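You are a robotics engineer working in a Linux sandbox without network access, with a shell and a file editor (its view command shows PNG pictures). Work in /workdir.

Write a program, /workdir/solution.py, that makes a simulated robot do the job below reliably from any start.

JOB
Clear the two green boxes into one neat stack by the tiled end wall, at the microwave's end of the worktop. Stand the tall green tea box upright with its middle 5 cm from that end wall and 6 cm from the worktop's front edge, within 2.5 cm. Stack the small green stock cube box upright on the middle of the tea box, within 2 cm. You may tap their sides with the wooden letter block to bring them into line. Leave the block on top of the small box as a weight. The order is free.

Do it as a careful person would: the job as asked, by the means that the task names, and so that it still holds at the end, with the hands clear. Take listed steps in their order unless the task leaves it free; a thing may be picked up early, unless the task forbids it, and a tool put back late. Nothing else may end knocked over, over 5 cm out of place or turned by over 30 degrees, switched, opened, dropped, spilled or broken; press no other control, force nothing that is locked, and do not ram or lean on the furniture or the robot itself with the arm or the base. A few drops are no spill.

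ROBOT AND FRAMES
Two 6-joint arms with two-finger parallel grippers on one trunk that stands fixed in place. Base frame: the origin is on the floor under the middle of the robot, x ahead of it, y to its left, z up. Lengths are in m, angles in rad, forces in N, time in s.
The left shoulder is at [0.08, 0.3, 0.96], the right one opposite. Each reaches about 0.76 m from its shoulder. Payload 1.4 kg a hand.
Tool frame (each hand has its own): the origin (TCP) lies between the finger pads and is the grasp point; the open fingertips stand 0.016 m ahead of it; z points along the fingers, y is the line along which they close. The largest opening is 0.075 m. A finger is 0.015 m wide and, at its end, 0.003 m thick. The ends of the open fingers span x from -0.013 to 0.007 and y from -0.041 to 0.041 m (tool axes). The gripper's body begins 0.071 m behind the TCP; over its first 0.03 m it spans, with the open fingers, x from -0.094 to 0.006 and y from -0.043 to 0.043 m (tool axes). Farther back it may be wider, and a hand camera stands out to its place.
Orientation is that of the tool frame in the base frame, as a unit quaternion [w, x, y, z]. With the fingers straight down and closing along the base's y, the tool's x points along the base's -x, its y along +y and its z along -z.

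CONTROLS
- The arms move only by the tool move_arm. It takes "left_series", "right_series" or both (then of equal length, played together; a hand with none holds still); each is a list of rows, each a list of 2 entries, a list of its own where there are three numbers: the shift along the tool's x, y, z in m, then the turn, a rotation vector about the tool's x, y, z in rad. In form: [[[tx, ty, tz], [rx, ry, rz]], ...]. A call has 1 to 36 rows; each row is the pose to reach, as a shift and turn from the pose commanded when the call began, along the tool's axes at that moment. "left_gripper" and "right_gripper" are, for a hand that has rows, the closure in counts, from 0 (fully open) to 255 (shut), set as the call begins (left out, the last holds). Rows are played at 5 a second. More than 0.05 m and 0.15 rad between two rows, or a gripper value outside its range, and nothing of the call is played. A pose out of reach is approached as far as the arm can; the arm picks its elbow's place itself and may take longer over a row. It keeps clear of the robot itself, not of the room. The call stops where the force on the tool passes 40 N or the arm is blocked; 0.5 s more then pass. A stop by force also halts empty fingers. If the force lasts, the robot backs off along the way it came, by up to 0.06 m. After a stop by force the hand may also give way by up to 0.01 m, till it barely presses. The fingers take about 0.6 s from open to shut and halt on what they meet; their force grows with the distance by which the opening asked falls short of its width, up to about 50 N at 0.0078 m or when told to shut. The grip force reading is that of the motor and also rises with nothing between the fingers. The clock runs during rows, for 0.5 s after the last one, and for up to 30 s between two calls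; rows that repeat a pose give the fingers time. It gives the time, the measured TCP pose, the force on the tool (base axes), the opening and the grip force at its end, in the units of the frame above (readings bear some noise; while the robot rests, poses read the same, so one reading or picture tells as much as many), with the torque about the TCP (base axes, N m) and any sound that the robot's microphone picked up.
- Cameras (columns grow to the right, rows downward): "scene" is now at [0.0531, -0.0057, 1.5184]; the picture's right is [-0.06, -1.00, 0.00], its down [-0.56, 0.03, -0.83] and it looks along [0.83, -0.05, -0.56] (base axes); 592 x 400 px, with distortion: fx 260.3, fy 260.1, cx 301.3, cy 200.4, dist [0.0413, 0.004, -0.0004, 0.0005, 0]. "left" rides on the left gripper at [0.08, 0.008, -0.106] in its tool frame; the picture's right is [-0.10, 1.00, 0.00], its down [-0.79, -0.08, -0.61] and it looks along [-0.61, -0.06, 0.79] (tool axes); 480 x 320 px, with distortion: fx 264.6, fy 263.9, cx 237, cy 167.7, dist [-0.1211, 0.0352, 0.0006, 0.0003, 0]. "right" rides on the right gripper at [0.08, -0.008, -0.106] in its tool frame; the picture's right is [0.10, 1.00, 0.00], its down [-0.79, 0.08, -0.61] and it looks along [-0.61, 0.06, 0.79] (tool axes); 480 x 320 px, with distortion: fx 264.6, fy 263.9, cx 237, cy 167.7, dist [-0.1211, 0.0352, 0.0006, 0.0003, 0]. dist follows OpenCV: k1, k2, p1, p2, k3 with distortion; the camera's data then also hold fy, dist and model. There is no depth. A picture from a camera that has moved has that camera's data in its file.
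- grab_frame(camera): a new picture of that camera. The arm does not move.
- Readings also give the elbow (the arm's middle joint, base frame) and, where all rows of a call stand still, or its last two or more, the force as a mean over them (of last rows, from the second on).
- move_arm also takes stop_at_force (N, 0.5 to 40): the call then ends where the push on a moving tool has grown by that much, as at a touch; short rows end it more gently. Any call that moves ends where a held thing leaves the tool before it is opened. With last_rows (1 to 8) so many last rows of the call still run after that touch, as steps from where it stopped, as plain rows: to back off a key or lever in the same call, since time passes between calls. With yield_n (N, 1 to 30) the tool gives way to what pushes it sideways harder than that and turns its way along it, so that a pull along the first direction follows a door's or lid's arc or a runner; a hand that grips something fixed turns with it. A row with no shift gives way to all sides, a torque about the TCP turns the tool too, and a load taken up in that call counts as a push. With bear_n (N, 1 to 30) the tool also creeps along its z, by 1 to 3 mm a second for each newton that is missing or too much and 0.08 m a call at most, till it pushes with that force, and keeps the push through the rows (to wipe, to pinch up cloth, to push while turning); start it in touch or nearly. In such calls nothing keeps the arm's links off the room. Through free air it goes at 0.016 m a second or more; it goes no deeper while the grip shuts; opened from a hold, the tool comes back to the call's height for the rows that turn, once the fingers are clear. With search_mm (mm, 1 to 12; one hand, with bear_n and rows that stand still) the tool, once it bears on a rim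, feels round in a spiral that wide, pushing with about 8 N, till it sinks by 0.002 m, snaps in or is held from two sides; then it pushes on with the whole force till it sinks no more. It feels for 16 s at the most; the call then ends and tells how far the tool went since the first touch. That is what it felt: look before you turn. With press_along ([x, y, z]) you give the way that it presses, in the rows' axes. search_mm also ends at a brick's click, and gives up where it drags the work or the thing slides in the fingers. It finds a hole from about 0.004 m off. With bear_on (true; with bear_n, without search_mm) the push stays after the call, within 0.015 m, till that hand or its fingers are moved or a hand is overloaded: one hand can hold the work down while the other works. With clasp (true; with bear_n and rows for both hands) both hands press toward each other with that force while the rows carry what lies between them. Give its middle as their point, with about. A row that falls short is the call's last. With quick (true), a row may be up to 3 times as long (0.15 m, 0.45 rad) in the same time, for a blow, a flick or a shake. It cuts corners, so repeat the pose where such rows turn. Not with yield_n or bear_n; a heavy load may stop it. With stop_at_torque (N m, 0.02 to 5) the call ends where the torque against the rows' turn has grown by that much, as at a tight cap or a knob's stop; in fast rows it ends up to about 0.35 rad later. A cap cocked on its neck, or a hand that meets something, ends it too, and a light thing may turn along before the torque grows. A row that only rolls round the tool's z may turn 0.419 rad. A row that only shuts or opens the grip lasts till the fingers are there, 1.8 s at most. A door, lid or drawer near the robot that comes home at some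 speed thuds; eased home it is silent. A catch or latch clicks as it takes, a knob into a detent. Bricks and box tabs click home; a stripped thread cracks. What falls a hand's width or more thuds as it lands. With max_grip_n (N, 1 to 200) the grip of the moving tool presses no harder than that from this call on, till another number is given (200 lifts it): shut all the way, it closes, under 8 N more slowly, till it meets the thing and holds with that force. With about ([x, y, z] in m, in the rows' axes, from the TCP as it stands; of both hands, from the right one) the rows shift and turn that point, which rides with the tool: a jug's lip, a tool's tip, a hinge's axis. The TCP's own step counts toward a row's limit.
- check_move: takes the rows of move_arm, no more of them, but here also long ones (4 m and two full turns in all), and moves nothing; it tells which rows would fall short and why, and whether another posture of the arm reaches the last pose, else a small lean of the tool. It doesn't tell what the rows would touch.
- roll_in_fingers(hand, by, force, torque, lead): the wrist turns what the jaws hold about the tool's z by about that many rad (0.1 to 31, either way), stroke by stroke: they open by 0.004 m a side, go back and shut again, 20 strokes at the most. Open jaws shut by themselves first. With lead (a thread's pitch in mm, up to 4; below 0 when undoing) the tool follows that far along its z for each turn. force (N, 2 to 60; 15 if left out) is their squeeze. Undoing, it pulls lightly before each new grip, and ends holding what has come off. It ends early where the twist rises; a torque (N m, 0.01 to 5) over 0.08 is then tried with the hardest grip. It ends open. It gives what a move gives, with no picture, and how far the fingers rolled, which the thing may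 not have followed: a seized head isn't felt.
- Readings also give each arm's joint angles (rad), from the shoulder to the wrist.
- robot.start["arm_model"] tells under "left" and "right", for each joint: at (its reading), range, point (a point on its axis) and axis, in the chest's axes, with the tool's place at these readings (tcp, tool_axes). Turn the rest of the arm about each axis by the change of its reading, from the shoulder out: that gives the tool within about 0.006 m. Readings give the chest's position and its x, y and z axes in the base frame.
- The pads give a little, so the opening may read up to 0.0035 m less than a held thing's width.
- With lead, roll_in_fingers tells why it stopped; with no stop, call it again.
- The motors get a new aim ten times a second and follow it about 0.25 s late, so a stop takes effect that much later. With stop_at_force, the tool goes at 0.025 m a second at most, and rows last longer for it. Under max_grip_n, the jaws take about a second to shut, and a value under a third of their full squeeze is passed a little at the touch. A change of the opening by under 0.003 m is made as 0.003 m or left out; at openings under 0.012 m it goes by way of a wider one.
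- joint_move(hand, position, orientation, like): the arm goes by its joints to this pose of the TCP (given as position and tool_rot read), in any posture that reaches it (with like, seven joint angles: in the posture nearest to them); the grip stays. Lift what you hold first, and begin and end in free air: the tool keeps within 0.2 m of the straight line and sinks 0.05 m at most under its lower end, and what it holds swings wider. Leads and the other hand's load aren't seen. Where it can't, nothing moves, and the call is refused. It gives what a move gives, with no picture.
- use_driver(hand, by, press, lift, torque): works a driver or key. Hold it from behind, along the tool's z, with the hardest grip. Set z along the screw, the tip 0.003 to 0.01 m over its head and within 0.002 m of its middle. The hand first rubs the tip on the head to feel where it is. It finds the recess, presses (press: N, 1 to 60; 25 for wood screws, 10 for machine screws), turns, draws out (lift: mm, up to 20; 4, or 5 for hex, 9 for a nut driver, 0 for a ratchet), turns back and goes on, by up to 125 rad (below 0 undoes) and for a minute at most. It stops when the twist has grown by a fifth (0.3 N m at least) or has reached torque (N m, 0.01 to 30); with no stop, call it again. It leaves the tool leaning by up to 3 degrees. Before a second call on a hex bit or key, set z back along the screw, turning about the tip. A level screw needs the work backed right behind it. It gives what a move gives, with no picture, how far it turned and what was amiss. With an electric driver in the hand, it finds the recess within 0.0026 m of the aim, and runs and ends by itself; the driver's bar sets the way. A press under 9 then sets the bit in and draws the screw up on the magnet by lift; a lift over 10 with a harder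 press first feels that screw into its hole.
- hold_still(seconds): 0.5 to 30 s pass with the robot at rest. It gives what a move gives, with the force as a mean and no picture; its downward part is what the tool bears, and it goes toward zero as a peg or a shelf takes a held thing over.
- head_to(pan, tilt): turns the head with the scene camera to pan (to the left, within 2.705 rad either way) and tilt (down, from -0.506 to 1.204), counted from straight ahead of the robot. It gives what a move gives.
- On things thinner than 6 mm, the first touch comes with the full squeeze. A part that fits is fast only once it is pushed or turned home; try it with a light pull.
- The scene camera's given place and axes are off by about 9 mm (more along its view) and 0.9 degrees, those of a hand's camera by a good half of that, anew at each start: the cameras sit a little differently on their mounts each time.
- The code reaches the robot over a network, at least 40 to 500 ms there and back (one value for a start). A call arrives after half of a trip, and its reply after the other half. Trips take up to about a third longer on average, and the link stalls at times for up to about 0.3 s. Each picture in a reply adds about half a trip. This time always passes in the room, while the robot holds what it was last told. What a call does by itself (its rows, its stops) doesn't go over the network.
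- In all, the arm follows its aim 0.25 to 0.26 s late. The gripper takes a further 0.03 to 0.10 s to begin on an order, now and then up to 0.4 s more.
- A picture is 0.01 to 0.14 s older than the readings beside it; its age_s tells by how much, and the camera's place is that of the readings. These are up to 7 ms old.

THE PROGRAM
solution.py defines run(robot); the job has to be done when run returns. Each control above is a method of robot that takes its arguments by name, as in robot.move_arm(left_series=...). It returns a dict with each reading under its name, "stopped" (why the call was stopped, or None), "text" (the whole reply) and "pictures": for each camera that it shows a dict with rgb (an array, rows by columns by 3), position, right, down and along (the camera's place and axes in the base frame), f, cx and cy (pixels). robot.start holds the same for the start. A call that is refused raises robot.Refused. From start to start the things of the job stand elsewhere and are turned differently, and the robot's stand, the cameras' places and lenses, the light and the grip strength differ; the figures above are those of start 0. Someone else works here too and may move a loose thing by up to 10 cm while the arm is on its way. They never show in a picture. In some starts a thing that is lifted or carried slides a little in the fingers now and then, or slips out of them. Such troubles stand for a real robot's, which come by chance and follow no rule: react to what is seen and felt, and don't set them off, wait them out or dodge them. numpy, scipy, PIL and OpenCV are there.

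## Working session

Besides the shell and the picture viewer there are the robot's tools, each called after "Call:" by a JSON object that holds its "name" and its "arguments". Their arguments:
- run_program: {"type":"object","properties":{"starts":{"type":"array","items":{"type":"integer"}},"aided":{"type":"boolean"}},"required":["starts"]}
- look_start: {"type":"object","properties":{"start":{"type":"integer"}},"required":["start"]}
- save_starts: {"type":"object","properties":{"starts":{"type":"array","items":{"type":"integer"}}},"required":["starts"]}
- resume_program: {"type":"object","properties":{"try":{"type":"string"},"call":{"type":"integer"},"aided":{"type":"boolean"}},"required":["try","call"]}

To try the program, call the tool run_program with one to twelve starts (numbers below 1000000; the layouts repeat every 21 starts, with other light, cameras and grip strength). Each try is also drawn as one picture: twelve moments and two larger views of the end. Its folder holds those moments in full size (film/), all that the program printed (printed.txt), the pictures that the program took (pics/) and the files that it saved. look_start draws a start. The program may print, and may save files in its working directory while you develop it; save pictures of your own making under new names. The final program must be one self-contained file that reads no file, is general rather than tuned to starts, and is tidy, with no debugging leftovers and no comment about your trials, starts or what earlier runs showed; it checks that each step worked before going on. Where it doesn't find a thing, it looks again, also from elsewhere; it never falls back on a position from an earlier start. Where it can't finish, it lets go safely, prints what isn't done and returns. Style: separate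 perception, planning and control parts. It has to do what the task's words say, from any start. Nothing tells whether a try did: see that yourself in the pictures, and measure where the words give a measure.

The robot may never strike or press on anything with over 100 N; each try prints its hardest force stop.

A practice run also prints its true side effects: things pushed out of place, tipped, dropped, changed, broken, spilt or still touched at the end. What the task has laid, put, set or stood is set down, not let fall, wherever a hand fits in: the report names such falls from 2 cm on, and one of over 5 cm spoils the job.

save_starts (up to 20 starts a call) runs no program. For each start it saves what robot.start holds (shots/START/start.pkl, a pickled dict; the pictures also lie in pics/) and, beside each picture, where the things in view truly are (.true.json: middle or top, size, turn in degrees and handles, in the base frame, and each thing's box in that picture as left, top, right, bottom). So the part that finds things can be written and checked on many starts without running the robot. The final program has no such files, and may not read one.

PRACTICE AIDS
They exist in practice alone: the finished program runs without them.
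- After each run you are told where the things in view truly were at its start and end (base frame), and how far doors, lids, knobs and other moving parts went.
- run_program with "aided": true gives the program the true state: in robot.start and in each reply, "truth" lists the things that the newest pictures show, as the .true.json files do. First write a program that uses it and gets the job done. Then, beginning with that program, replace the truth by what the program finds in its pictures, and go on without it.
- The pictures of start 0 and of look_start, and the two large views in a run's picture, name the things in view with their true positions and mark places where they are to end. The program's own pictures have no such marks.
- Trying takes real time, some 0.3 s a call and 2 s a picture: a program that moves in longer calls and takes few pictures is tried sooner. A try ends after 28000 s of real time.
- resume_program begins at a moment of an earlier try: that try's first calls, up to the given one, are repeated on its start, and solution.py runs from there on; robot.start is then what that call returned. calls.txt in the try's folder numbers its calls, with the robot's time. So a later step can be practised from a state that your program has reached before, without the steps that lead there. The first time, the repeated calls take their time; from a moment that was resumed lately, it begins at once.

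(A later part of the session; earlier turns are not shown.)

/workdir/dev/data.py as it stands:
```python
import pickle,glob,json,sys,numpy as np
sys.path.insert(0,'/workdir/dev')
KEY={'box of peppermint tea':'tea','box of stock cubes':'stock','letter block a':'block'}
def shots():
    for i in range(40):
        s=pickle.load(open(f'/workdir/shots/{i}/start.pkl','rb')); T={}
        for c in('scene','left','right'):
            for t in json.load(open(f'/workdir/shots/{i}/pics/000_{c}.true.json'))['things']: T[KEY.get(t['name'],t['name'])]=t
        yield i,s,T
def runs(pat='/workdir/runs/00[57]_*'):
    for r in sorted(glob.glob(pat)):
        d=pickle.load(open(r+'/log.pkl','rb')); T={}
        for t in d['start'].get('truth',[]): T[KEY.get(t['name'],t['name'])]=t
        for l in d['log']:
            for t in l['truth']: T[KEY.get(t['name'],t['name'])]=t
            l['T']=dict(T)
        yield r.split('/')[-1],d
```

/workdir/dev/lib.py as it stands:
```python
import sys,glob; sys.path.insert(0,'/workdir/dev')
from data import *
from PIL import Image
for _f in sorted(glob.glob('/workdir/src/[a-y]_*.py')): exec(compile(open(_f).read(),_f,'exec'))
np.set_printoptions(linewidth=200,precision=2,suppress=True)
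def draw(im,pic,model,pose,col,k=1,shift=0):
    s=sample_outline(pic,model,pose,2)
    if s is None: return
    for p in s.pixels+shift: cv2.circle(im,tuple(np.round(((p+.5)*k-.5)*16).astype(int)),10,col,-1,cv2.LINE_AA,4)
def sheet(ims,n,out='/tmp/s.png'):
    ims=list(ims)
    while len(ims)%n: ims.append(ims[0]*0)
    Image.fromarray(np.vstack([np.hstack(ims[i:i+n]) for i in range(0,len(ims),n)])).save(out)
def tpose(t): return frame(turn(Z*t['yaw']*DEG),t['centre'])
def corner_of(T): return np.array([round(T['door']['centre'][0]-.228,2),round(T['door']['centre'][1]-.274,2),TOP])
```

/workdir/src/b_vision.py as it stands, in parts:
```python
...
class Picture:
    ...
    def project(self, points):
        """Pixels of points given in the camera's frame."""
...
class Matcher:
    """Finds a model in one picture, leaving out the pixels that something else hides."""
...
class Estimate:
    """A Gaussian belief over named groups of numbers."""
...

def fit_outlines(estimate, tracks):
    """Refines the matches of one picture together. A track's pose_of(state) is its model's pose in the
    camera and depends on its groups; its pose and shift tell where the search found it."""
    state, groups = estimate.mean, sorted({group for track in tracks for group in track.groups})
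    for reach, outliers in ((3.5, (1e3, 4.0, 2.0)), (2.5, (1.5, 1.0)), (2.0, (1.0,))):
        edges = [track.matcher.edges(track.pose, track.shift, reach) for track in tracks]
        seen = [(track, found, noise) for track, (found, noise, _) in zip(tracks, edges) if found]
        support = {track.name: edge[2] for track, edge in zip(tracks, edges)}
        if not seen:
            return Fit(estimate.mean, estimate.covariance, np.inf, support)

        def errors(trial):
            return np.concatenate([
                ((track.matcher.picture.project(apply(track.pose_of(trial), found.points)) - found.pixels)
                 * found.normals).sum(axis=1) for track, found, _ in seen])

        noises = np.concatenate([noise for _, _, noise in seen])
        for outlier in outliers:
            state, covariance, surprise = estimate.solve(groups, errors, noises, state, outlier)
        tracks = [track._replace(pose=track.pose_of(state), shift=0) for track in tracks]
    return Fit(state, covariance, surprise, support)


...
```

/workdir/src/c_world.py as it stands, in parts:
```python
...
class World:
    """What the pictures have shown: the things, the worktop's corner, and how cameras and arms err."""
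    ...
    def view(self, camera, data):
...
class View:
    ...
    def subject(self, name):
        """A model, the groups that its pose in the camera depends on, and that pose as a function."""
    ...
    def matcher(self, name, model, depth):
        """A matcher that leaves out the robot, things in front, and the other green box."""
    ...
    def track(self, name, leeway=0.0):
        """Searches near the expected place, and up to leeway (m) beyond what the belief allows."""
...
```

```bash
cd /workdir; cut -c1-150 runs/009_start3/trace.txt | head -130
```

```text
  1   2.5     move l [310 330 960] err [-1 -1 0] [-0 0 0] lead [1 1 -0] F [2 -1 1]
  2   4.9     move r [310 -330 960] err [-0 3 0] [-0 1 0] lead [0 -3 -0] F [1 -0 1]
  2   4.9  survey
  4   6.2   look#2 scene [] -> edge,wall | cor[-6 -5]
  4   6.2   find tea
  4   6.2   look#2 scene ['tea'] -> edge,tea,wall | cor[-6 -5] te[-5 3 -0] 0
  4   6.2   find stock
  4   6.2   look#2 scene ['stock'] -> edge,stock,tea,wall | cor[-5 -6] te[-4 4 0] 0 st[-4 0 -0] -1
  4   6.2   find block
  4   6.2   look#2 scene ['block'] -> block,edge,stock,tea,wall | cor[-6 -7] te[-4 4 0] 0 st[-4 0 -0] -0 bl[-5 3 -0] 0
  4   6.2 TRANSFER stock right az-0 p50 to [624 -247 940] m6 | te[608 115 975] y9 t0 st[584 -312 940] y-180 t0 bl[541 -47 930] y-81 t0
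  5  10.0     grip r 75 ->75.0 0.0
  6  11.9     move r [462 -311 992] err [-3 -5 -2] [0 -1 0] lead [4 2 2] F [-4 -1 -1]
  7  11.9   look#3 right ['stock'] -> stock,wall | cor[-7 -7] te[-6 3 0] 0 st[-5 -0 -0] -1 bl[-6 3 -0] 0
  8  13.8     move r [516 -312 967] err [1 1 -1] [-0 -0 -0] lead [3 1 2] F [-5 -1 -1]
  9  13.8   look#4 right ['stock'] -> stock,wall | cor[-6 -7] te[-5 3 0] 0 st[-5 -0 0] -1 bl[-6 3 -0] 0
 10  15.8     move r [540 -311 961] err [1 0 3] [0 -0 -0] lead [2 1 -1] F [-3 -0 0]
 11  15.8   look#5 right ['stock'] -> stock | cor[-7 -7] te[-5 3 0] 0 st[-5 -0 0] -1 bl[-6 3 -0] 0
 12  17.7     move r [570 -312 953] err [1 1 1] [-0 -0 -0] lead [1 -0 -2] F [-8 0 -2]
 13  17.7   look#6 right ['stock'] -> stock | cor[-7 -7] te[-5 3 0] 0 st[-5 -0 0] -1 bl[-6 3 -0] 0
 14  22.0     grip r 0 ->39.1 10.8
 15  23.0     move r [573 -312 970] err [-4 1 -11] [0 1 -0] lead [5 -1 9] F [-4 1 -2] stock [581 -310 945] y180 t2
 16  24.1     move r [573 -312 970] err [0 -0 -2] [0 0 0] lead [4 -1 10] F [-1 0 -1] stock [585 -311 953] y-180 t1
 17  24.1   look#7 right ['stock'] -> stock | cor[-7 -7] te[-5 3 0] 0 st*[-5 -1 1] -0 bl[-6 3 -0] 0
 18  26.0     move r [617 -247 970] err [0 1 6] [-0 -1 1] lead [4 -2 5] F [-6 -1 -3] stock [631 -248 962] y-179 t2
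 19  26.0   look#8 right ['stock'] -> stock | cor[-7 -7] te[-5 3 0] 0 st*[-6 2 -0] -1 bl[-6 3 -0] 0
 19  26.0  line_up
 19  26.0  set_down
 20  27.9     move r [618 -246 950] err [1 -2 5] [-0 -0 -0] lead [3 -0 -0] F [0 -1 1] stock [632 -247 941] y-179 t1
 21  28.9     move r [618 -246 950] err [3 -0 4] [-0 -1 -0] lead [1 0 -4] F [1 0 2] stock [634 -247 940] y-180 t0
 22  30.7     grip r 64 ->63.9 0.0
 23  33.1     move r [565 -246 968] err [1 -2 -10] [0 1 0] lead [-1 2 6] F [5 -1 0]
 24  34.8     move r [507 -247 992] err [3 2 4] [1 -2 0] lead [-4 1 2] F [5 0 1]
 25  34.8   look#9 right ['stock'] -> stock | cor[-7 -7] te[-6 3 0] 0 st[-6 1 0] 0 bl[-6 2 -0] 0
 26  37.3     move r [310 -330 960] err [-1 -0 5] [-0 0 -0] lead [-3 1 -3] F [2 -0 2]
 26  37.3  survey
 27  37.3   look#10 scene ['tea', 'block', 'stock'] -> block,edge,stock,tea,wall | cor[-8 -7] te[-7 3 0] 0 st[-5 0 0] 0 bl[-8 2 -0] 0
 27  37.3 TRANSFER block right az9 p50 to [622 -127 930] m6 | te[608 115 975] y9 t0 st[634 -247 940] y-180 t0 bl[541 -47 930] y-81 t0
 28  39.7     grip r 75 ->75.0 0.1
 29  42.4     move r [432 -62 978] err [-1 2 -0] [0 0 1] lead [-3 -1 -2] F [-1 -4 -0]
 30  42.4   look#11 right ['block'] -> block,edge,stock | cor[-9 -8] te[-8 2 0] 0 st[-6 -1 0] 1 bl[-8 2 0] 1
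 31  44.2     move r [485 -54 953] err [-6 -1 -1] [-0 0 -1] lead [3 -0 -0] F [-4 -2 -1]
 32  45.2     move r [485 -54 953] err [-1 -1 -1] [-0 0 0] lead [4 1 1] F [-4 -2 -0]
 33  45.2   look#12 right ['block'] -> edge | cor[-8 -8] te[-8 2 0] 0 st[-5 -0 0] 1 bl[13 -51 0] -4
 34  45.2   look#13 right ['block'] -> edge | cor[-8 -8] te[-8 2 0] 0 st[-5 -0 0] 1 bl[13 -51 0] -4
 34  45.2 SETBACK the letter block is not where it was | te[608 115 975] y9 t0 st[634 -247 940] y-180 t0 bl[520 6 930] y-76 t0
 34  45.2  withdraw
 35  49.2     move r [410 -67 981] err [7 2 1] [1 -1 1] lead [-3 -1 -1] F [4 2 0]
 36  51.9     move r [310 -330 960] err [-1 -1 3] [0 -0 -1] lead [-2 -0 -3] F [-1 2 -1]
 36  51.9  survey
 37  51.9   look#14 scene ['tea', 'block', 'stock'] -> block,edge,stock,tea,wall | cor[-9 -8] te[-8 2 -0] 0 st[-5 -0 0] 1 bl[-9 2 0] 1
 37  51.9 TRANSFER block right az16 p50 to [621 -128 930] m6 | te[608 115 975] y9 t0 st[634 -247 940] y-180 t0 bl[521 6 930] y-75 t0
 38  54.0     grip r 75 ->75.0 0.0
 39  56.9     move r [413 -21 978] err [-3 0 -1] [0 0 1] lead [1 -0 -2] F [-3 -4 -1]
 40  56.9   look#15 right ['block'] -> block,edge,tea | cor[-9 -7] te[-8 3 -0] 0 st[-6 0 0] 1 bl[-9 2 0] 1
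 41  58.9     move r [466 -5 953] err [-2 -1 -1] [-0 1 -1] lead [3 1 -0] F [-4 -3 -1]
 42  59.9     move r [466 -5 953] err [1 1 1] [0 -0 -0] lead [3 0 -2] F [-2 -0 0]
 43  59.9   look#16 right ['block'] -> block,edge | cor[-9 -7] te[-8 4 -0] 0 st[-6 1 0] 1 bl[-8 3 0] 2
 44  61.3     move r [467 -5 953] err [1 1 2] [0 -0 0] lead [2 -0 -4] F [-2 -1 1]
 45  62.3     move r [467 -5 953] err [2 1 2] [0 -1 0] lead [0 -1 -6] F [0 0 1]
 46  63.4     move r [467 -5 953] err [1 0 1] [0 -0 0] lead [-1 -1 -7] F [0 1 2]
 47  63.4   look#17 right ['block'] -> block,edge | cor[-9 -7] te[-8 4 -0] 0 st[-6 1 0] 1 bl[-8 3 0] 2
 48  65.1     move r [488 1 947] err [-1 -1 -3] [-0 0 -0] lead [0 -0 -4] F [-5 -2 -1]
 49  65.1   look#18 right ['block'] -> block,edge | cor[-9 -6] te[-8 4 -0] 0 st[-6 1 0] 1 bl[-8 3 0] 2
 50  67.1     move r [513 9 939] err [1 -0 1] [-0 -0 -0] lead [0 -0 -5] F [-4 -2 -2]
 51  67.1   look#19 right ['block'] -> block,edge | cor[-9 -7] te[-8 4 -0] 0 st[-6 1 0] 1 bl[-8 3 0] 2
 52  71.5     grip r 0 ->39.8 13.3
 53  72.5     move r [513 8 955] err [-1 -1 -10] [-1 1 1] lead [2 1 5] F [-2 -3 -2] block [518 4 936] y-75 t1
 54  73.5     move r [513 8 955] err [-0 -1 -7] [-1 1 -0] lead [2 2 12] F [-3 -4 -4] block [520 2 938] y-75 t1
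 55  74.6     move r [513 8 955] err [0 -0 -1] [-0 0 -0] lead [2 2 14] F [2 1 -1] block [521 4 944] y-76 t0
 56  74.6   look#20 right ['block'] -> block | cor[-9 -7] te[-8 4 -0] 0 st[-6 1 0] 1 bl*[-9 5 2] 1
 57  77.8     move r [622 -129 954] err [1 2 15] [1 -1 -0] lead [2 1 -2] F [2 2 1] block [627 -126 960] y-91 t2
 58  78.8     move r [622 -129 954] err [1 2 3] [0 -0 0] lead [1 -1 -5] F [-1 0 2] block [627 -127 950] y-90 t1
 59  78.8   look#21 right ['block'] -> block,stock | cor[-10 -7] te[-8 4 0] 0 st[-6 1 -0] 1 bl*[-6 5 2] -0
 59  78.8  line_up
 59  78.8  set_down
 60  80.7     move r [622 -123 934] err [2 1 5] [0 -0 0] lead [-1 -2 -11] F [2 1 2] block [629 -127 930] y-90 t0
 61  81.8     move r [622 -123 934] err [2 1 5] [0 -1 0] lead [-3 -3 -16] F [-2 0 3] block [630 -127 930] y-90 t0
 62  83.6     grip r 64 ->63.7 0.0
 63  85.8     move r [575 -123 951] err [-3 -4 -20] [-1 2 0] lead [1 1 7] F [6 1 0]
 64  87.6     move r [518 -122 978] err [2 1 4] [0 -1 0] lead [-1 -0 3] F [8 2 1]
 65  87.6   look#22 right ['block'] -> block,stock,tea | cor[-10 -6] te[-9 4 -0] 0 st[-7 1 -0] 1 bl[-6 3 0] -1
 66  90.7     move r [310 -330 960] err [-1 -3 5] [-0 -1 0] lead [-1 1 -2] F [2 -1 2]
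 66  90.7  survey
 67  90.7   look#23 scene ['tea', 'stock', 'block'] -> block,edge,stock,tea,wall | cor[-10 -6] te[-9 4 -0] 0 st[-6 1 -0] 1 bl[-8 3 0] -0
 67  90.7 TRANSFER tea right az9 p80 to [522 -439 975] m5 | te[608 115 975] y9 t0 st[634 -247 940] y-180 t0 bl[630 -127 930] y-90 t0
 68  93.1     grip r 75 ->74.7 0.0
 69  96.8     move r [480 100 1049] err [-0 -1 2] [1 0 0] lead [-0 2 -4] F [-5 -7 -4]
 70  96.8   look#24 right ['tea'] -> tea | cor[-10 -6] te[-9 4 0] 0 st[-6 1 -0] 1 bl[-8 3 0] -0
 71  99.5     move r [534 108 1024] err [-2 4 10] [1 -0 0] lead [1 -2 -14] F [1 1 2]
 72 100.5     move r [534 108 1024] err [-1 1 -6] [-0 1 -0] lead [2 -3 -8] F [-0 1 2]
 73 101.5     move r [534 108 1024] err [1 -1 -6] [-0 0 -0] lead [1 -2 -2] F [-0 1 0]
 74 102.6     move r [534 108 1024] err [-0 -1 -7] [-1 1 -0] lead [2 -1 5] F [-3 -5 -3]
 75 103.6     move r [534 108 1024] err [0 -1 -5] [-1 0 -0] lead [1 -0 11] F [1 1 -1]
 76 103.6   look#25 right ['tea'] -> tea | cor[-10 -7] te[-10 3 0] 0 st[-7 1 -0] 1 bl[-9 2 0] -0
 77 105.0     move r [533 108 1024] err [1 1 -1] [-0 -0 -0] lead [0 -2 12] F [4 5 -2]
 78 105.0   look#26 right ['tea'] -> tea | cor[-11 -7] te[-10 3 0] 0 st[-7 1 -0] 1 bl[-9 2 0] -0
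 79 106.8     move r [558 112 1017] err [-3 -2 17] [1 -1 -0] lead [3 1 -5] F [-6 -5 -2]
 80 106.8   look#27 right ['tea'] -> tea | cor[-11 -7] te[-10 3 0] 0 st[-7 1 -0] 1 bl[-9 2 0] -0
 81 109.1     move r [588 116 1010] err [1 1 3] [0 -0 0] lead [2 -1 -7] F [-8 -8 -1]
 82 110.1     move r [588 116 1010] err [1 0 2] [0 0 0] lead [1 -1 -9] F [-3 -2 1]
 83 110.1   look#28 right ['tea'] -> tea | cor[-11 -7] te[-10 3 0] 0 st[-7 0 -0] 1 bl[-9 2 0] -0
 84 113.0     grip r 0 ->63.7 7.9
 85 114.0     move r [590 118 1026] err [-1 -1 -6] [-0 1 0] lead [2 0 -2] F [-6 -7 -2] tea [608 115 984] y9 t1
 86 115.0     move r [590 118 1026] err [1 0 -0] [0 0 -0] lead [2 -0 -1] F [-2 -2 0] tea [610 117 990] y9 t0
 87 115.0   look#29 right ['tea'] -> tea | cor[-11 -7] te*[-10 3 1] -1 st[-7 0 -0] 1 bl[-9 2 0] -0
 88 117.5     move r [506 121 1026] err [1 -2 1] [0 0 0] lead [-0 1 -2] F [0 0 0] tea [529 115 990] y-14 t0
 89 117.5   look#30 right ['tea'] -> tea | cor[-11 -7] te*[-13 3 2] -1 st[-7 0 -0] 1 bl[-9 2 0] -0
 90 124.4     move r [506 -437 1026] err [-5 2 -7] [1 1 -1] lead [4 -1 6] F [-3 2 -0] tea [516 -434 983] y-15 t1
 91 125.4     move r [506 -437 1026] err [0 1 -2] [0 0 -0] lead [4 -2 8] F [-4 2 -2] tea [522 -435 988] y-15 t1
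 92 125.4   look#31 right ['tea'] -> tea | cor[-11 -7] te*[-7 -3 1] -0 st[-7 0 -0] 1 bl[-9 2 0] -0
 93 126.7     move r [513 -436 1026] err [-0 -0 1] [0 -0 0] lead [4 -1 8] F [-4 2 -1] tea [529 -437 991] y-15 t1
 94 126.7   look#32 right ['tea'] -> tea | cor[-11 -7] te*[-7 -2 1] 0 st[-7 0 -0] 1 bl[-9 2 0] -0
 94 126.7  line_up
 95 126.7   look#33 scene ['tea'] -> block,edge,stock | cor[-11 -7] te*[-7 -2 1] 0 st[-7 0 -0] 1 bl[-9 2 0] -0
 95 126.7  set_down
 96 128.6     move r [513 -437 1006] err [4 -1 7] [-0 -0 0] lead [1 -1 0] F [-1 -1 2] tea [533 -439 978] y-15 t1
 97 129.7     move r [513 -437 1006] err [2 -1 5] [-1 -1 0] lead [-1 0 -5] F [1 0 2] tea [532 -439 976] y-15 t1
 98 130.7     move r [513 -437 1006] err [1 -0 5] [-1 -1 0] lead [-2 1 -10] F [1 -0 2] tea [531 -438 976] y-15 t1
 99 132.5     grip r 75 ->74.7 0.0
100 134.8     move r [461 -424 1023] err [2 -0 -6] [0 1 0] lead [-3 1 -2] F [2 -0 0]
101 137.2     move r [406 -408 1049] err [-4 2 -6] [0 1 0] lead [1 -0 4] F [-1 0 -3]
102 137.2   look#34 right ['tea'] -> stock,tea | cor[-10 -7] te[-11 0 0] 0 st[-7 1 -0] 1 bl[-9 2 0] 0
103 139.3     move r [310 -330 960] err [2 -4 8] [-1 -0 -1] lead [-1 3 -4] F [0 -1 0]
103 139.3  survey
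104 139.3   look#35 scene ['stock', 'block', 'tea'] -> block,edge,stock,tea | cor[-10 -5] te[-10 -1 0] 2 st[-6 1 -0] 1 bl[-9 3 0] 0
104 139.3 TRANSFER stock right az1 p58 to [523 -440 1070] m4 | te[533 -439 975] y-15 t0 st[634 -247 940] y-180 t0 bl[630 -127 930] y-90 t0
105 142.9     grip r 75 ->74.7 0.0
106 145.2     move r [510 -248 992] err [-5 -0 -6] [-0 1 1] lead [3 3 3] F [-5 -1 -1]
107 145.2   look#36 right ['stock'] -> block,stock | cor[-10 -5] te[-10 -1 0] 2 st[-6 1 -0] 1 bl[-9 3 0] 1
```

View /workdir/runs/009_start3/film.png

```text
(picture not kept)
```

```bash
cd /workdir; cut -c1-150 runs/009_start3/trace.txt | sed -n 130,225p | grep -v "grip\|move" 
```

```text
107 145.2   look#36 right ['stock'] -> block,stock | cor[-10 -5] te[-10 -1 0] 2 st[-6 1 -0] 1 bl[-9 3 0] 1
110 148.1   look#37 right ['stock'] -> block,stock | cor[-10 -5] te[-10 -1 0] 2 st[-7 1 -0] 1 bl[-8 3 0] 1
114 151.5   look#38 right ['stock'] -> block,stock | cor[-10 -5] te[-10 -1 0] 2 st[-7 1 -0] 1 bl[-8 3 0] 1
116 153.4   look#39 right ['stock'] -> block,stock | cor[-10 -5] te[-10 -1 0] 2 st[-7 1 -0] 1 bl[-8 3 0] 1
118 155.5   look#40 right ['stock'] -> block,stock | cor[-10 -5] te[-10 -0 0] 2 st[-7 1 -0] 1 bl[-8 3 0] 1
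123 163.4   look#41 right ['stock'] -> block,stock | cor[-10 -5] te[-10 -0 0] 2 st*[-7 1 1] -0 bl[-8 3 0] 1
126 166.5   look#42 right ['stock'] -> stock,tea | cor[-10 -5] te[-10 -1 0] 2 st*[-9 -1 1] 0 bl[-9 3 0] 1
128 169.0   look#43 right ['stock'] -> stock | cor[-10 -5] te[-10 -1 0] 2 st*[-7 1 0] -1 bl[-9 3 0] 1
130 171.5   look#44 right ['stock'] -> stock | cor[-10 -5] te[-10 -1 0] 2 st*[-7 -1 1] 0 bl[-9 3 0] 1
130 171.5  line_up
131 171.5   look#45 scene ['stock', 'tea'] -> block,edge,tea | cor[-10 -5] te[-10 -1 0] 2 st*[-7 -1 1] 0 bl[-9 3 0] 1
134 174.1   look#46 right ['stock'] -> stock | cor[-10 -5] te[-10 -1 0] 2 st*[-6 -1 1] 0 bl[-9 3 0] 1
135 174.1   look#47 scene ['stock', 'tea'] -> block,edge,tea | cor[-10 -5] te[-10 -1 0] 3 st*[-6 -1 1] 0 bl[-9 3 0] 1
135 174.1  set_down
141 182.9   look#48 right ['stock'] -> stock,tea | cor[-10 -5] te[-10 -1 0] 3 st[-6 -2 0] 1 bl[-9 3 0] 1
142 185.3  survey
143 185.3   look#49 scene ['block', 'tea', 'stock'] -> block,edge,tea | cor[-10 -5] te[-10 -1 1] 3 st[-6 -2 0] 1 bl[-9 3 -0] 1
143 185.3   find stock
145 187.5   look#50 scene ['block', 'tea'] -> block,edge,tea | cor[-10 -4] te[-9 -5 0] 2 bl[-8 -3 -0] 2
145 187.5   find stock
147 190.0   look#51 scene ['block', 'tea'] -> block,edge,tea | cor[-10 -3] te[-11 7 0] 4 bl[-9 10 -0] 1
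147 190.0   find stock
149 192.7   look#52 right [] -> block,edge,tea | cor[-9 -3] te[-10 6 0] 3 bl[-8 10 0] 1
149 192.7   find stock
149 192.7   look#52 right ['stock'] -> block,edge,stock,tea | cor[-9 -3] te[-10 6 0] 3 st[-4 -2 0] -7 bl[-8 10 0] 1
150 195.0 TRANSFER block right az1 p50 to [531 -103 930] m6 | te[533 -439 975] y-15 t0 st[531 -438 1070] y168 t0 bl[630 -127 930] y-90 t0
153 200.0   look#53 right ['block'] -> block | cor[-9 -3] te[-9 6 0] 3 st[-4 -2 0] -7 bl[-8 9 0] 1
155 201.8   look#54 right ['block'] -> block | cor[-9 -3] te[-9 6 0] 3 st[-4 -2 0] -7 bl[-7 9 0] 2
157 203.1   look#55 right ['block'] -> block | cor[-9 -3] te[-9 6 0] 3 st[-4 -2 0] -7 bl[-7 9 -0] 2
159 204.8   look#56 right ['block'] -> block | cor[-8 -3] te[-9 6 0] 3 st[-4 -2 0] -7 bl[-7 9 -0] 1
161 206.7   look#57 right ['block'] -> block | cor[-8 -3] te[-9 6 0] 3 st[-4 -2 0] -7 bl[-7 9 -0] 1
165 213.0   look#58 right ['block'] -> block | cor[-8 -3] te[-9 6 0] 3 st[-4 -2 0] -7 bl*[-9 9 1] 1
168 216.1   look#59 right ['block'] -> block | cor[-8 -3] te[-9 6 0] 3 st[-4 -2 0] -7 bl*[-8 7 1] 1
168 216.1  line_up
168 216.1  set_down
175 225.6   look#60 right ['block'] -> block,edge | cor[-9 -3] te[-9 6 0] 3 st[-4 -2 0] -7 bl[-8 7 -0] -0
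176 228.3  survey
178 229.7   look#61 scene ['tea', 'stock', 'block'] -> block,edge,tea | cor[-6 -3] te[-7 4 1] 3 st[-3 -3 0] -7 bl[-6 4 0] -0
178 229.7   find stock
180 231.9   look#62 scene ['tea', 'block'] -> block,edge,tea | cor[-6 -3] te[-6 -3 1] 2 bl[-5 -1 -0] -1
180 231.9   find stock
182 234.4   look#63 scene ['tea', 'block'] -> block,edge,tea | cor[-6 -3] te[-7 5 1] 5 bl[-6 7 -0] 1
182 234.4   find stock
184 237.1   look#64 right [] -> block,edge,tea | cor[-6 -3] te[-7 5 1] 2 bl[-6 7 -0] 1
184 237.1   find stock
186 240.0   look#65 right [] -> block,edge,tea | cor[-6 -3] te[-7 5 1] 2 bl[-6 7 -0] 1
186 240.0   find stock
188 243.5   look#66 right [] -> block,edge | cor[-6 -3] te[-7 5 1] 2 bl[-6 7 -0] 1
188 243.5   find stock
```

```bash
cd /workdir; n=$(grep -n "TRANSFER stock" runs/009_start1/trace.txt | tail -2 | head -1 | cut -d: -f1); grep -n "TRANSFER\|SETBACK\|END" runs/009_start1/trace.txt | cut -c1-200;  awk '/TRANSFER stock right az.* p5[68]/{f=1} f' runs/009_start1/trace.txt | cut -c1-160 | head -70
```

```text
11:  4   6.1 TRANSFER stock right az-1 p50 to [679 -285 940] m6 | te[651 34 975] y-175 t0 st[582 -416 940] y-180 t0 bl[583 -169 930] y61 t0
45: 34  45.9 TRANSFER block right az-29 p50 to [678 -170 930] m6 | te[651 34 975] y-175 t0 st[684 -291 940] y-180 t0 bl[583 -169 930] y61 t0
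56: 44  56.9 SETBACK the letter block is not where it was | te[651 34 975] y-175 t0 st[684 -291 940] y-180 t0 bl[576 -244 930] y63 t0
62: 47  63.5 TRANSFER block right az63 p50 to [678 -170 930] m6 | te[651 34 975] y-175 t0 st[684 -291 940] y-180 t0 bl[576 -244 930] y63 t0
90: 71  98.6 TRANSFER tea right az3 p80 to [579 -484 975] m5 | te[651 34 975] y-175 t0 st[684 -291 940] y-180 t0 bl[684 -173 930] y0 t0
134:111 147.2 TRANSFER stock right az0 p60 to [579 -488 1070] m3 | te[580 -491 975] y164 t0 st[684 -291 940] y-180 t0 bl[684 -173 930] y0 t0
180:155 198.0 SETBACK the stock cube box has slid in the fingers | te[582 -460 942] y163 t90 st[580 -494 1082] y166 t3 bl[684 -173 930] y0 t0
195:163 210.0 TRANSFER stock right az-15 p60 to [678 -291 940] m1 | te[582 -459 942] y164 t90 st[591 -488 1005] y160 t0 bl[684 -173 930] y0 t0
200:167 215.6 SETBACK the stock cube box is not where it was | te[582 -459 942] y164 t90 st[591 -488 1005] y160 t0 bl[684 -173 930] y0 t0
275:221 312.0 END te[582 -459 942] y164 t90 st[591 -488 1005] y160 t0 bl[684 -173 930] y0 t0 cpu 44
```

```bash
cd /workdir; sed -n '90,133p;158,182p' runs/009_start1/trace.txt | cut -c1-150
```

```text
 71  98.6 TRANSFER tea right az3 p80 to [579 -484 975] m5 | te[651 34 975] y-175 t0 st[684 -291 940] y-180 t0 bl[684 -173 930] y0 t0
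 72 100.9     grip r 75 ->74.6 0.1
 73 104.4     move r [528 37 1050] err [-2 3 3] [1 0 1] lead [0 -2 -4] F [-6 -7 -3]
 74 104.4   look#24 right ['tea'] -> block,tea | cor[-3 -2] te[-3 8 1] -2 st[1 5 -0] 0 bl[-1 7 0] 0
 75 107.0     move r [583 39 1025] err [-1 -1 1] [0 0 0] lead [1 -3 -6] F [2 4 1]
 76 108.1     move r [583 39 1025] err [-1 -1 1] [0 0 0] lead [3 -2 -6] F [-3 -1 1]
 77 108.1   look#25 right ['tea'] -> tea | cor[-3 -1] te[-2 8 1] -2 st[2 5 -0] 0 bl[-1 7 0] 0
 78 109.3     move r [583 39 1025] err [1 -1 0] [-0 0 -0] lead [2 -1 -6] F [-1 -1 1]
 79 109.3   look#26 right ['tea'] -> tea | cor[-3 -1] te[-2 8 1] -2 st[2 5 -0] 0 bl[-1 7 0] 0
 80 111.1     move r [608 39 1018] err [0 -2 -2] [-0 -0 -1] lead [2 -0 -4] F [-8 -6 -0]
 81 111.1   look#27 right ['tea'] -> tea | cor[-3 -2] te[-2 8 1] -2 st[2 5 -0] 0 bl[-1 7 0] 0
 82 112.9     move r [638 41 1011] err [0 -0 1] [0 -0 -0] lead [2 -0 -5] F [-6 -4 -1]
 83 112.9   look#28 right ['tea'] -> tea | cor[-3 -2] te[-2 8 1] -2 st[2 5 -0] 0 bl[-1 7 0] 0
 84 115.5     grip r 0 ->63.8 9.7
 85 116.6     move r [639 42 1028] err [0 -1 -8] [-1 1 0] lead [1 0 3] F [-4 -3 -2] tea [651 33 982] y-175 t1
 86 117.6     move r [639 42 1028] err [-0 -1 -7] [-1 1 0] lead [1 1 9] F [-4 -3 -3] tea [650 33 983] y-175 t1
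 87 118.6     move r [639 42 1028] err [1 0 -2] [-0 0 0] lead [1 1 11] F [3 2 -1] tea [652 34 988] y-176 t0
 88 118.6   look#29 right ['tea'] -> tea | cor[-3 -2] te*[-3 9 3] -1 st[2 5 -0] 0 bl[-1 7 0] 0
 89 120.8     move r [562 46 1027] err [4 0 -2] [0 -0 0] lead [-3 -1 12] F [4 4 1] tea [578 35 988] y166 t1
 90 120.8   look#30 right ['tea'] -> block,tea | cor[-3 -2] te*[-2 8 3] -1 st[2 5 -0] 0 bl[-1 7 0] 0
 91 127.3     move r [562 -481 1026] err [-7 1 6] [2 -0 -1] lead [3 -2 6] F [-4 2 -0] tea [562 -486 991] y164 t2
 92 128.3     move r [562 -481 1026] err [-2 -1 -2] [0 1 -0] lead [5 -1 8] F [-5 2 -1] tea [566 -490 983] y165 t1
 93 128.3   look#31 right ['tea'] -> tea | cor[-3 -2] te*[3 5 6] -0 st[2 5 -0] 0 bl[-1 7 0] 0
 94 129.5     move r [569 -481 1026] err [2 -1 3] [-0 -0 0] lead [3 -1 5] F [-2 0 -1] tea [578 -491 989] y165 t0
 95 129.5   look#32 right ['tea'] -> tea | cor[-3 -2] te*[3 6 6] 0 st[2 5 -0] 0 bl[-1 7 0] 0
 95 129.5  line_up
 96 129.5   look#33 scene ['tea'] -> block,edge,stock | cor[-2 -2] te*[3 6 6] 0 st[2 5 -0] 0 bl[-1 7 0] 0
 97 131.1     move r [570 -482 1026] err [2 -1 5] [-1 -1 0] lead [2 -0 0] F [-2 -0 0] tea [579 -491 991] y165 t0
 98 132.1     move r [570 -482 1026] err [2 -1 3] [-0 -1 -0] lead [0 1 -3] F [-0 -1 1] tea [578 -492 990] y164 t0
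 99 133.1     move r [570 -482 1026] err [-1 1 -4] [0 0 -0] lead [1 -0 1] F [-2 1 0] tea [575 -490 982] y164 t1
100 134.1     move r [570 -482 1026] err [-1 1 -4] [0 0 -0] lead [2 -1 5] F [-2 -1 -2] tea [575 -490 981] y165 t1
101 135.2     move r [570 -482 1026] err [-0 0 -2] [0 0 -0] lead [3 -1 7] F [-2 1 -0] tea [576 -490 984] y165 t1
102 135.2   look#34 right ['tea'] -> tea | cor[-2 -2] te*[3 6 5] -0 st[2 5 -0] 0 bl[-1 7 0] 0
103 135.2   look#35 scene ['tea'] -> block,edge,stock | cor[-2 -2] te*[3 6 5] -0 st[2 5 -0] 0 bl[-1 7 0] 1
103 135.2  set_down
104 137.0     move r [569 -481 1006] err [1 -1 10] [-0 -1 0] lead [1 -1 -3] F [0 -0 1] tea [578 -491 975] y165 t0
105 138.2     move r [569 -481 1006] err [2 -1 9] [-1 -2 -0] lead [-1 1 -12] F [-3 2 3] tea [579 -491 976] y164 t1
106 140.1     grip r 75 ->74.6 0.1
107 142.5     move r [519 -468 1027] err [3 0 -10] [0 1 -0] lead [-4 1 0] F [4 -1 -1]
108 144.9     move r [463 -453 1049] err [-4 1 -3] [1 1 0] lead [-0 -1 4] F [2 -1 -0]
109 144.9   look#36 right ['tea'] -> stock,tea | cor[-3 -1] te[2 6 0] 1 st[1 6 -0] 0 bl[-2 7 0] 1
110 147.2     move r [310 -330 960] err [2 -5 7] [-1 -1 -1] lead [-4 3 -3] F [2 -2 1]
110 147.2  survey
111 147.2   look#37 scene ['stock', 'block', 'tea'] -> block,edge,stock,tea | cor[-2 -1] te[-1 3 0] 1 st[2 6 -1] 0 bl[-1 7 0] 1
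135 177.3     move r [679 -286 970] err [1 0 -1] [-0 -0 0] lead [5 -1 23] F [-1 0 -3] stock [686 -291 953] y-179 t0
136 177.3   look#43 right ['stock'] -> block,stock | cor[-2 -1] te[-1 4 0] 1 st*[0 6 1] -1 bl[-0 7 -0] 1
137 179.6     move r [608 -361 970] err [4 3 10] [0 -1 0] lead [1 -3 13] F [6 0 -1] stock [617 -364 965] y166 t1
138 180.6     move r [608 -361 970] err [-2 1 0] [0 0 -0] lead [3 -4 13] F [4 0 -0] stock [612 -366 955] y166 t1
139 180.6   look#44 right ['stock'] -> stock,tea | cor[-2 -1] te[-0 4 0] 1 st*[0 4 0] -1 bl[-0 7 -0] 1
140 183.1     move r [608 -361 1101] err [-3 -2 10] [-0 -2 -0] lead [6 -2 3] F [-6 0 -4] stock [612 -369 1086] y165 t2
141 184.1     move r [608 -361 1101] err [1 -2 -4] [-0 0 0] lead [5 -0 7] F [-5 1 -4] stock [615 -369 1072] y165 t0
142 184.1   look#45 right ['stock'] -> stock | cor[-2 -1] te[-0 4 0] 1 st*[0 5 -1] 0 bl[-0 7 -0] 1
143 186.7     move r [573 -486 1113] err [7 29 -5] [4 0 4] lead [-3 -29 12] F [2 4 -1] stock [588 -458 1080] y170 t5
144 187.9     move r [573 -486 1113] err [7 25 0] [3 -0 4] lead [0 0 0] F [8 4 5] stock [587 -461 1086] y170 t6
145 189.1     move r [573 -486 1113] err [-5 -18 6] [-5 0 -1] lead [5 18 -6] F [4 5 2] stock [575 -509 1091] y165 t2
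146 190.3     move r [573 -486 1113] err [-2 -15 7] [-3 -1 -2] lead [8 33 -14] F [1 4 2] stock [578 -505 1093] y164 t0
147 191.5     move r [573 -486 1113] err [-0 -11 7] [-1 -1 -2] lead [0 0 0] F [-1 4 1] stock [580 -502 1093] y164 t2
148 191.5   look#46 right ['stock'] ->  | cor[-2 -1] te[-2 -27 33] 2 st*[-0 3 0] -1 bl[-0 7 -0] 1
148 191.5  line_up
149 191.5   look#47 scene ['stock', 'tea'] -> block,edge | cor[-2 -1] te[-2 -27 33] 2 st*[-0 3 0] -1 bl[-0 7 -0] 1
150 193.3     move r [573 -486 1113] err [-1 -7 -4] [1 0 -2] lead [2 7 4] F [-1 3 0] stock [578 -498 1082] y164 t3
151 194.5     move r [573 -486 1113] err [-1 -4 -7] [1 1 -1] lead [2 12 11] F [0 -0 -0] stock [577 -498 1079] y164 t4
152 195.7     move r [573 -486 1113] err [-0 -2 -7] [0 1 -0] lead [3 13 18] F [-1 -0 -2] stock [577 -496 1078] y165 t4
153 196.8     move r [573 -486 1113] err [-0 0 -6] [0 1 -0] lead [3 13 24] F [-2 -1 -4] stock [578 -494 1080] y165 t4
154 198.0     move r [573 -486 1113] err [2 -0 -3] [0 0 0] lead [1 13 26] F [1 -0 -2] stock [580 -494 1082] y166 t3
155 198.0   look#48 right ['stock'] -> stock | cor[-2 -1] te[-2 -27 33] 2 st*[-2 7 -1] -0 bl[-0 7 -0] 1
155 198.0 SETBACK the stock cube box has slid in the fingers | te[582 -460 942] y163 t90 st[580 -494 1082] y166 t3 bl[684 -173 930] y0 t0
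155 198.0  abandon
156 200.0     move r [573 -486 1115] err [1 0 2] [-1 0 0] lead [0 13 24] F [5 -2 2] stock [581 -494 1090] y166 t5
```

View /workdir/runs/009_start1/film.png

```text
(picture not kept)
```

```bash
cd /workdir; cat > dev/rp.py <<'EOF'
from lib import *
import copy
def looks(run): return pickle.load(open(glob.glob('/workdir/runs/'+run)[0]+'/looks.pkl','rb'))
def world_of(l):
    w=World.__new__(World); d=copy.deepcopy(l['state']); e=Estimate(); e.__dict__.update(d.pop('estimate')); w.__dict__.update(d); w.estimate=e; return w
def overlay(v,rgb,k=1,mask=None):
    im=cv2.resize(rgb,None,fx=k,fy=k,interpolation=cv2.INTER_CUBIC)
    if mask is not None:
        m=cv2.resize(mask,None,fx=k,fy=k,interpolation=cv2.INTER_NEAREST); cs,_=cv2.findContours(m,cv2.RETR_LIST,cv2.CHAIN_APPROX_NONE); cv2.drawContours(im,cs,-1,(0,255,255),1)
    for n in ['edge','wall']+list(v.world.turns):
        m,_,po=v.subject(n); draw(im,v.picture,m,po(None),(255,0,255),k)
    return im
def probe(v,name,leeway=.012):
    F=World.FOUND; World.FOUND=-9; sc=[]; S=Matcher.search
    def s(self,*a): r=S(self,*a); sc.append(r); return r
    Matcher.search=s; t=v.track(name,leeway); Matcher.search=S; World.FOUND=F
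    if t is None: return name+': no track'
    f=fit_outlines(v.estimate,[t]); return '%s: score %.2f shift %s support %.2f surprise %.0f'%(name,sc[0].score,t.shift,f.support[name],f.surprise)
def crop(im,v,name,k,half=60):
    c=v.picture.project(v.subject(name)[2](None)[None,:3,3])[0]; c=np.clip(c,half,(v.picture.width-half,v.picture.height-half)).astype(int)
    return im[(c[1]-half)*k:(c[1]+half)*k,(c[0]-half)*k:(c[0]+half)*k]
EOF
cd dev; python - <<'EOF'
from rp import *
L=looks('009_start3'); ims=[]
for i,n in((49,'stock'),(33,'tea'),(45,'stock'),(61,'stock')):
    l=L[i]; w=world_of(l); v=w.view(l['cam'],l['data']); print(i,probe(v,n),probe(v,'tea'),probe(v,'wall',0))
    m,_,po=v.subject(n)
    ims.append(crop(overlay(v,l['data']['rgb'],5,v.matcher(n,m,po(None)[2,3]).hidden),v,n,5,50))
sheet(ims,2)
EOF
```

```text
49 stock: score 0.43 shift [0 0] support 1.00 surprise 4 tea: score 0.76 shift [ 0 -1] support 1.00 surprise 0 wall: no track
33 tea: score 0.43 shift [1 1] support 1.00 surprise 1 tea: score 0.43 shift [1 1] support 1.00 surprise 1 wall: no track
45 stock: no track tea: score 0.79 shift [0 1] support 1.00 surprise 1 wall: no track
61 stock: score 0.35 shift [3 3] support 0.70 surprise 11 tea: score 0.77 shift [1 0] support 1.00 surprise 10 wall: no track
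```

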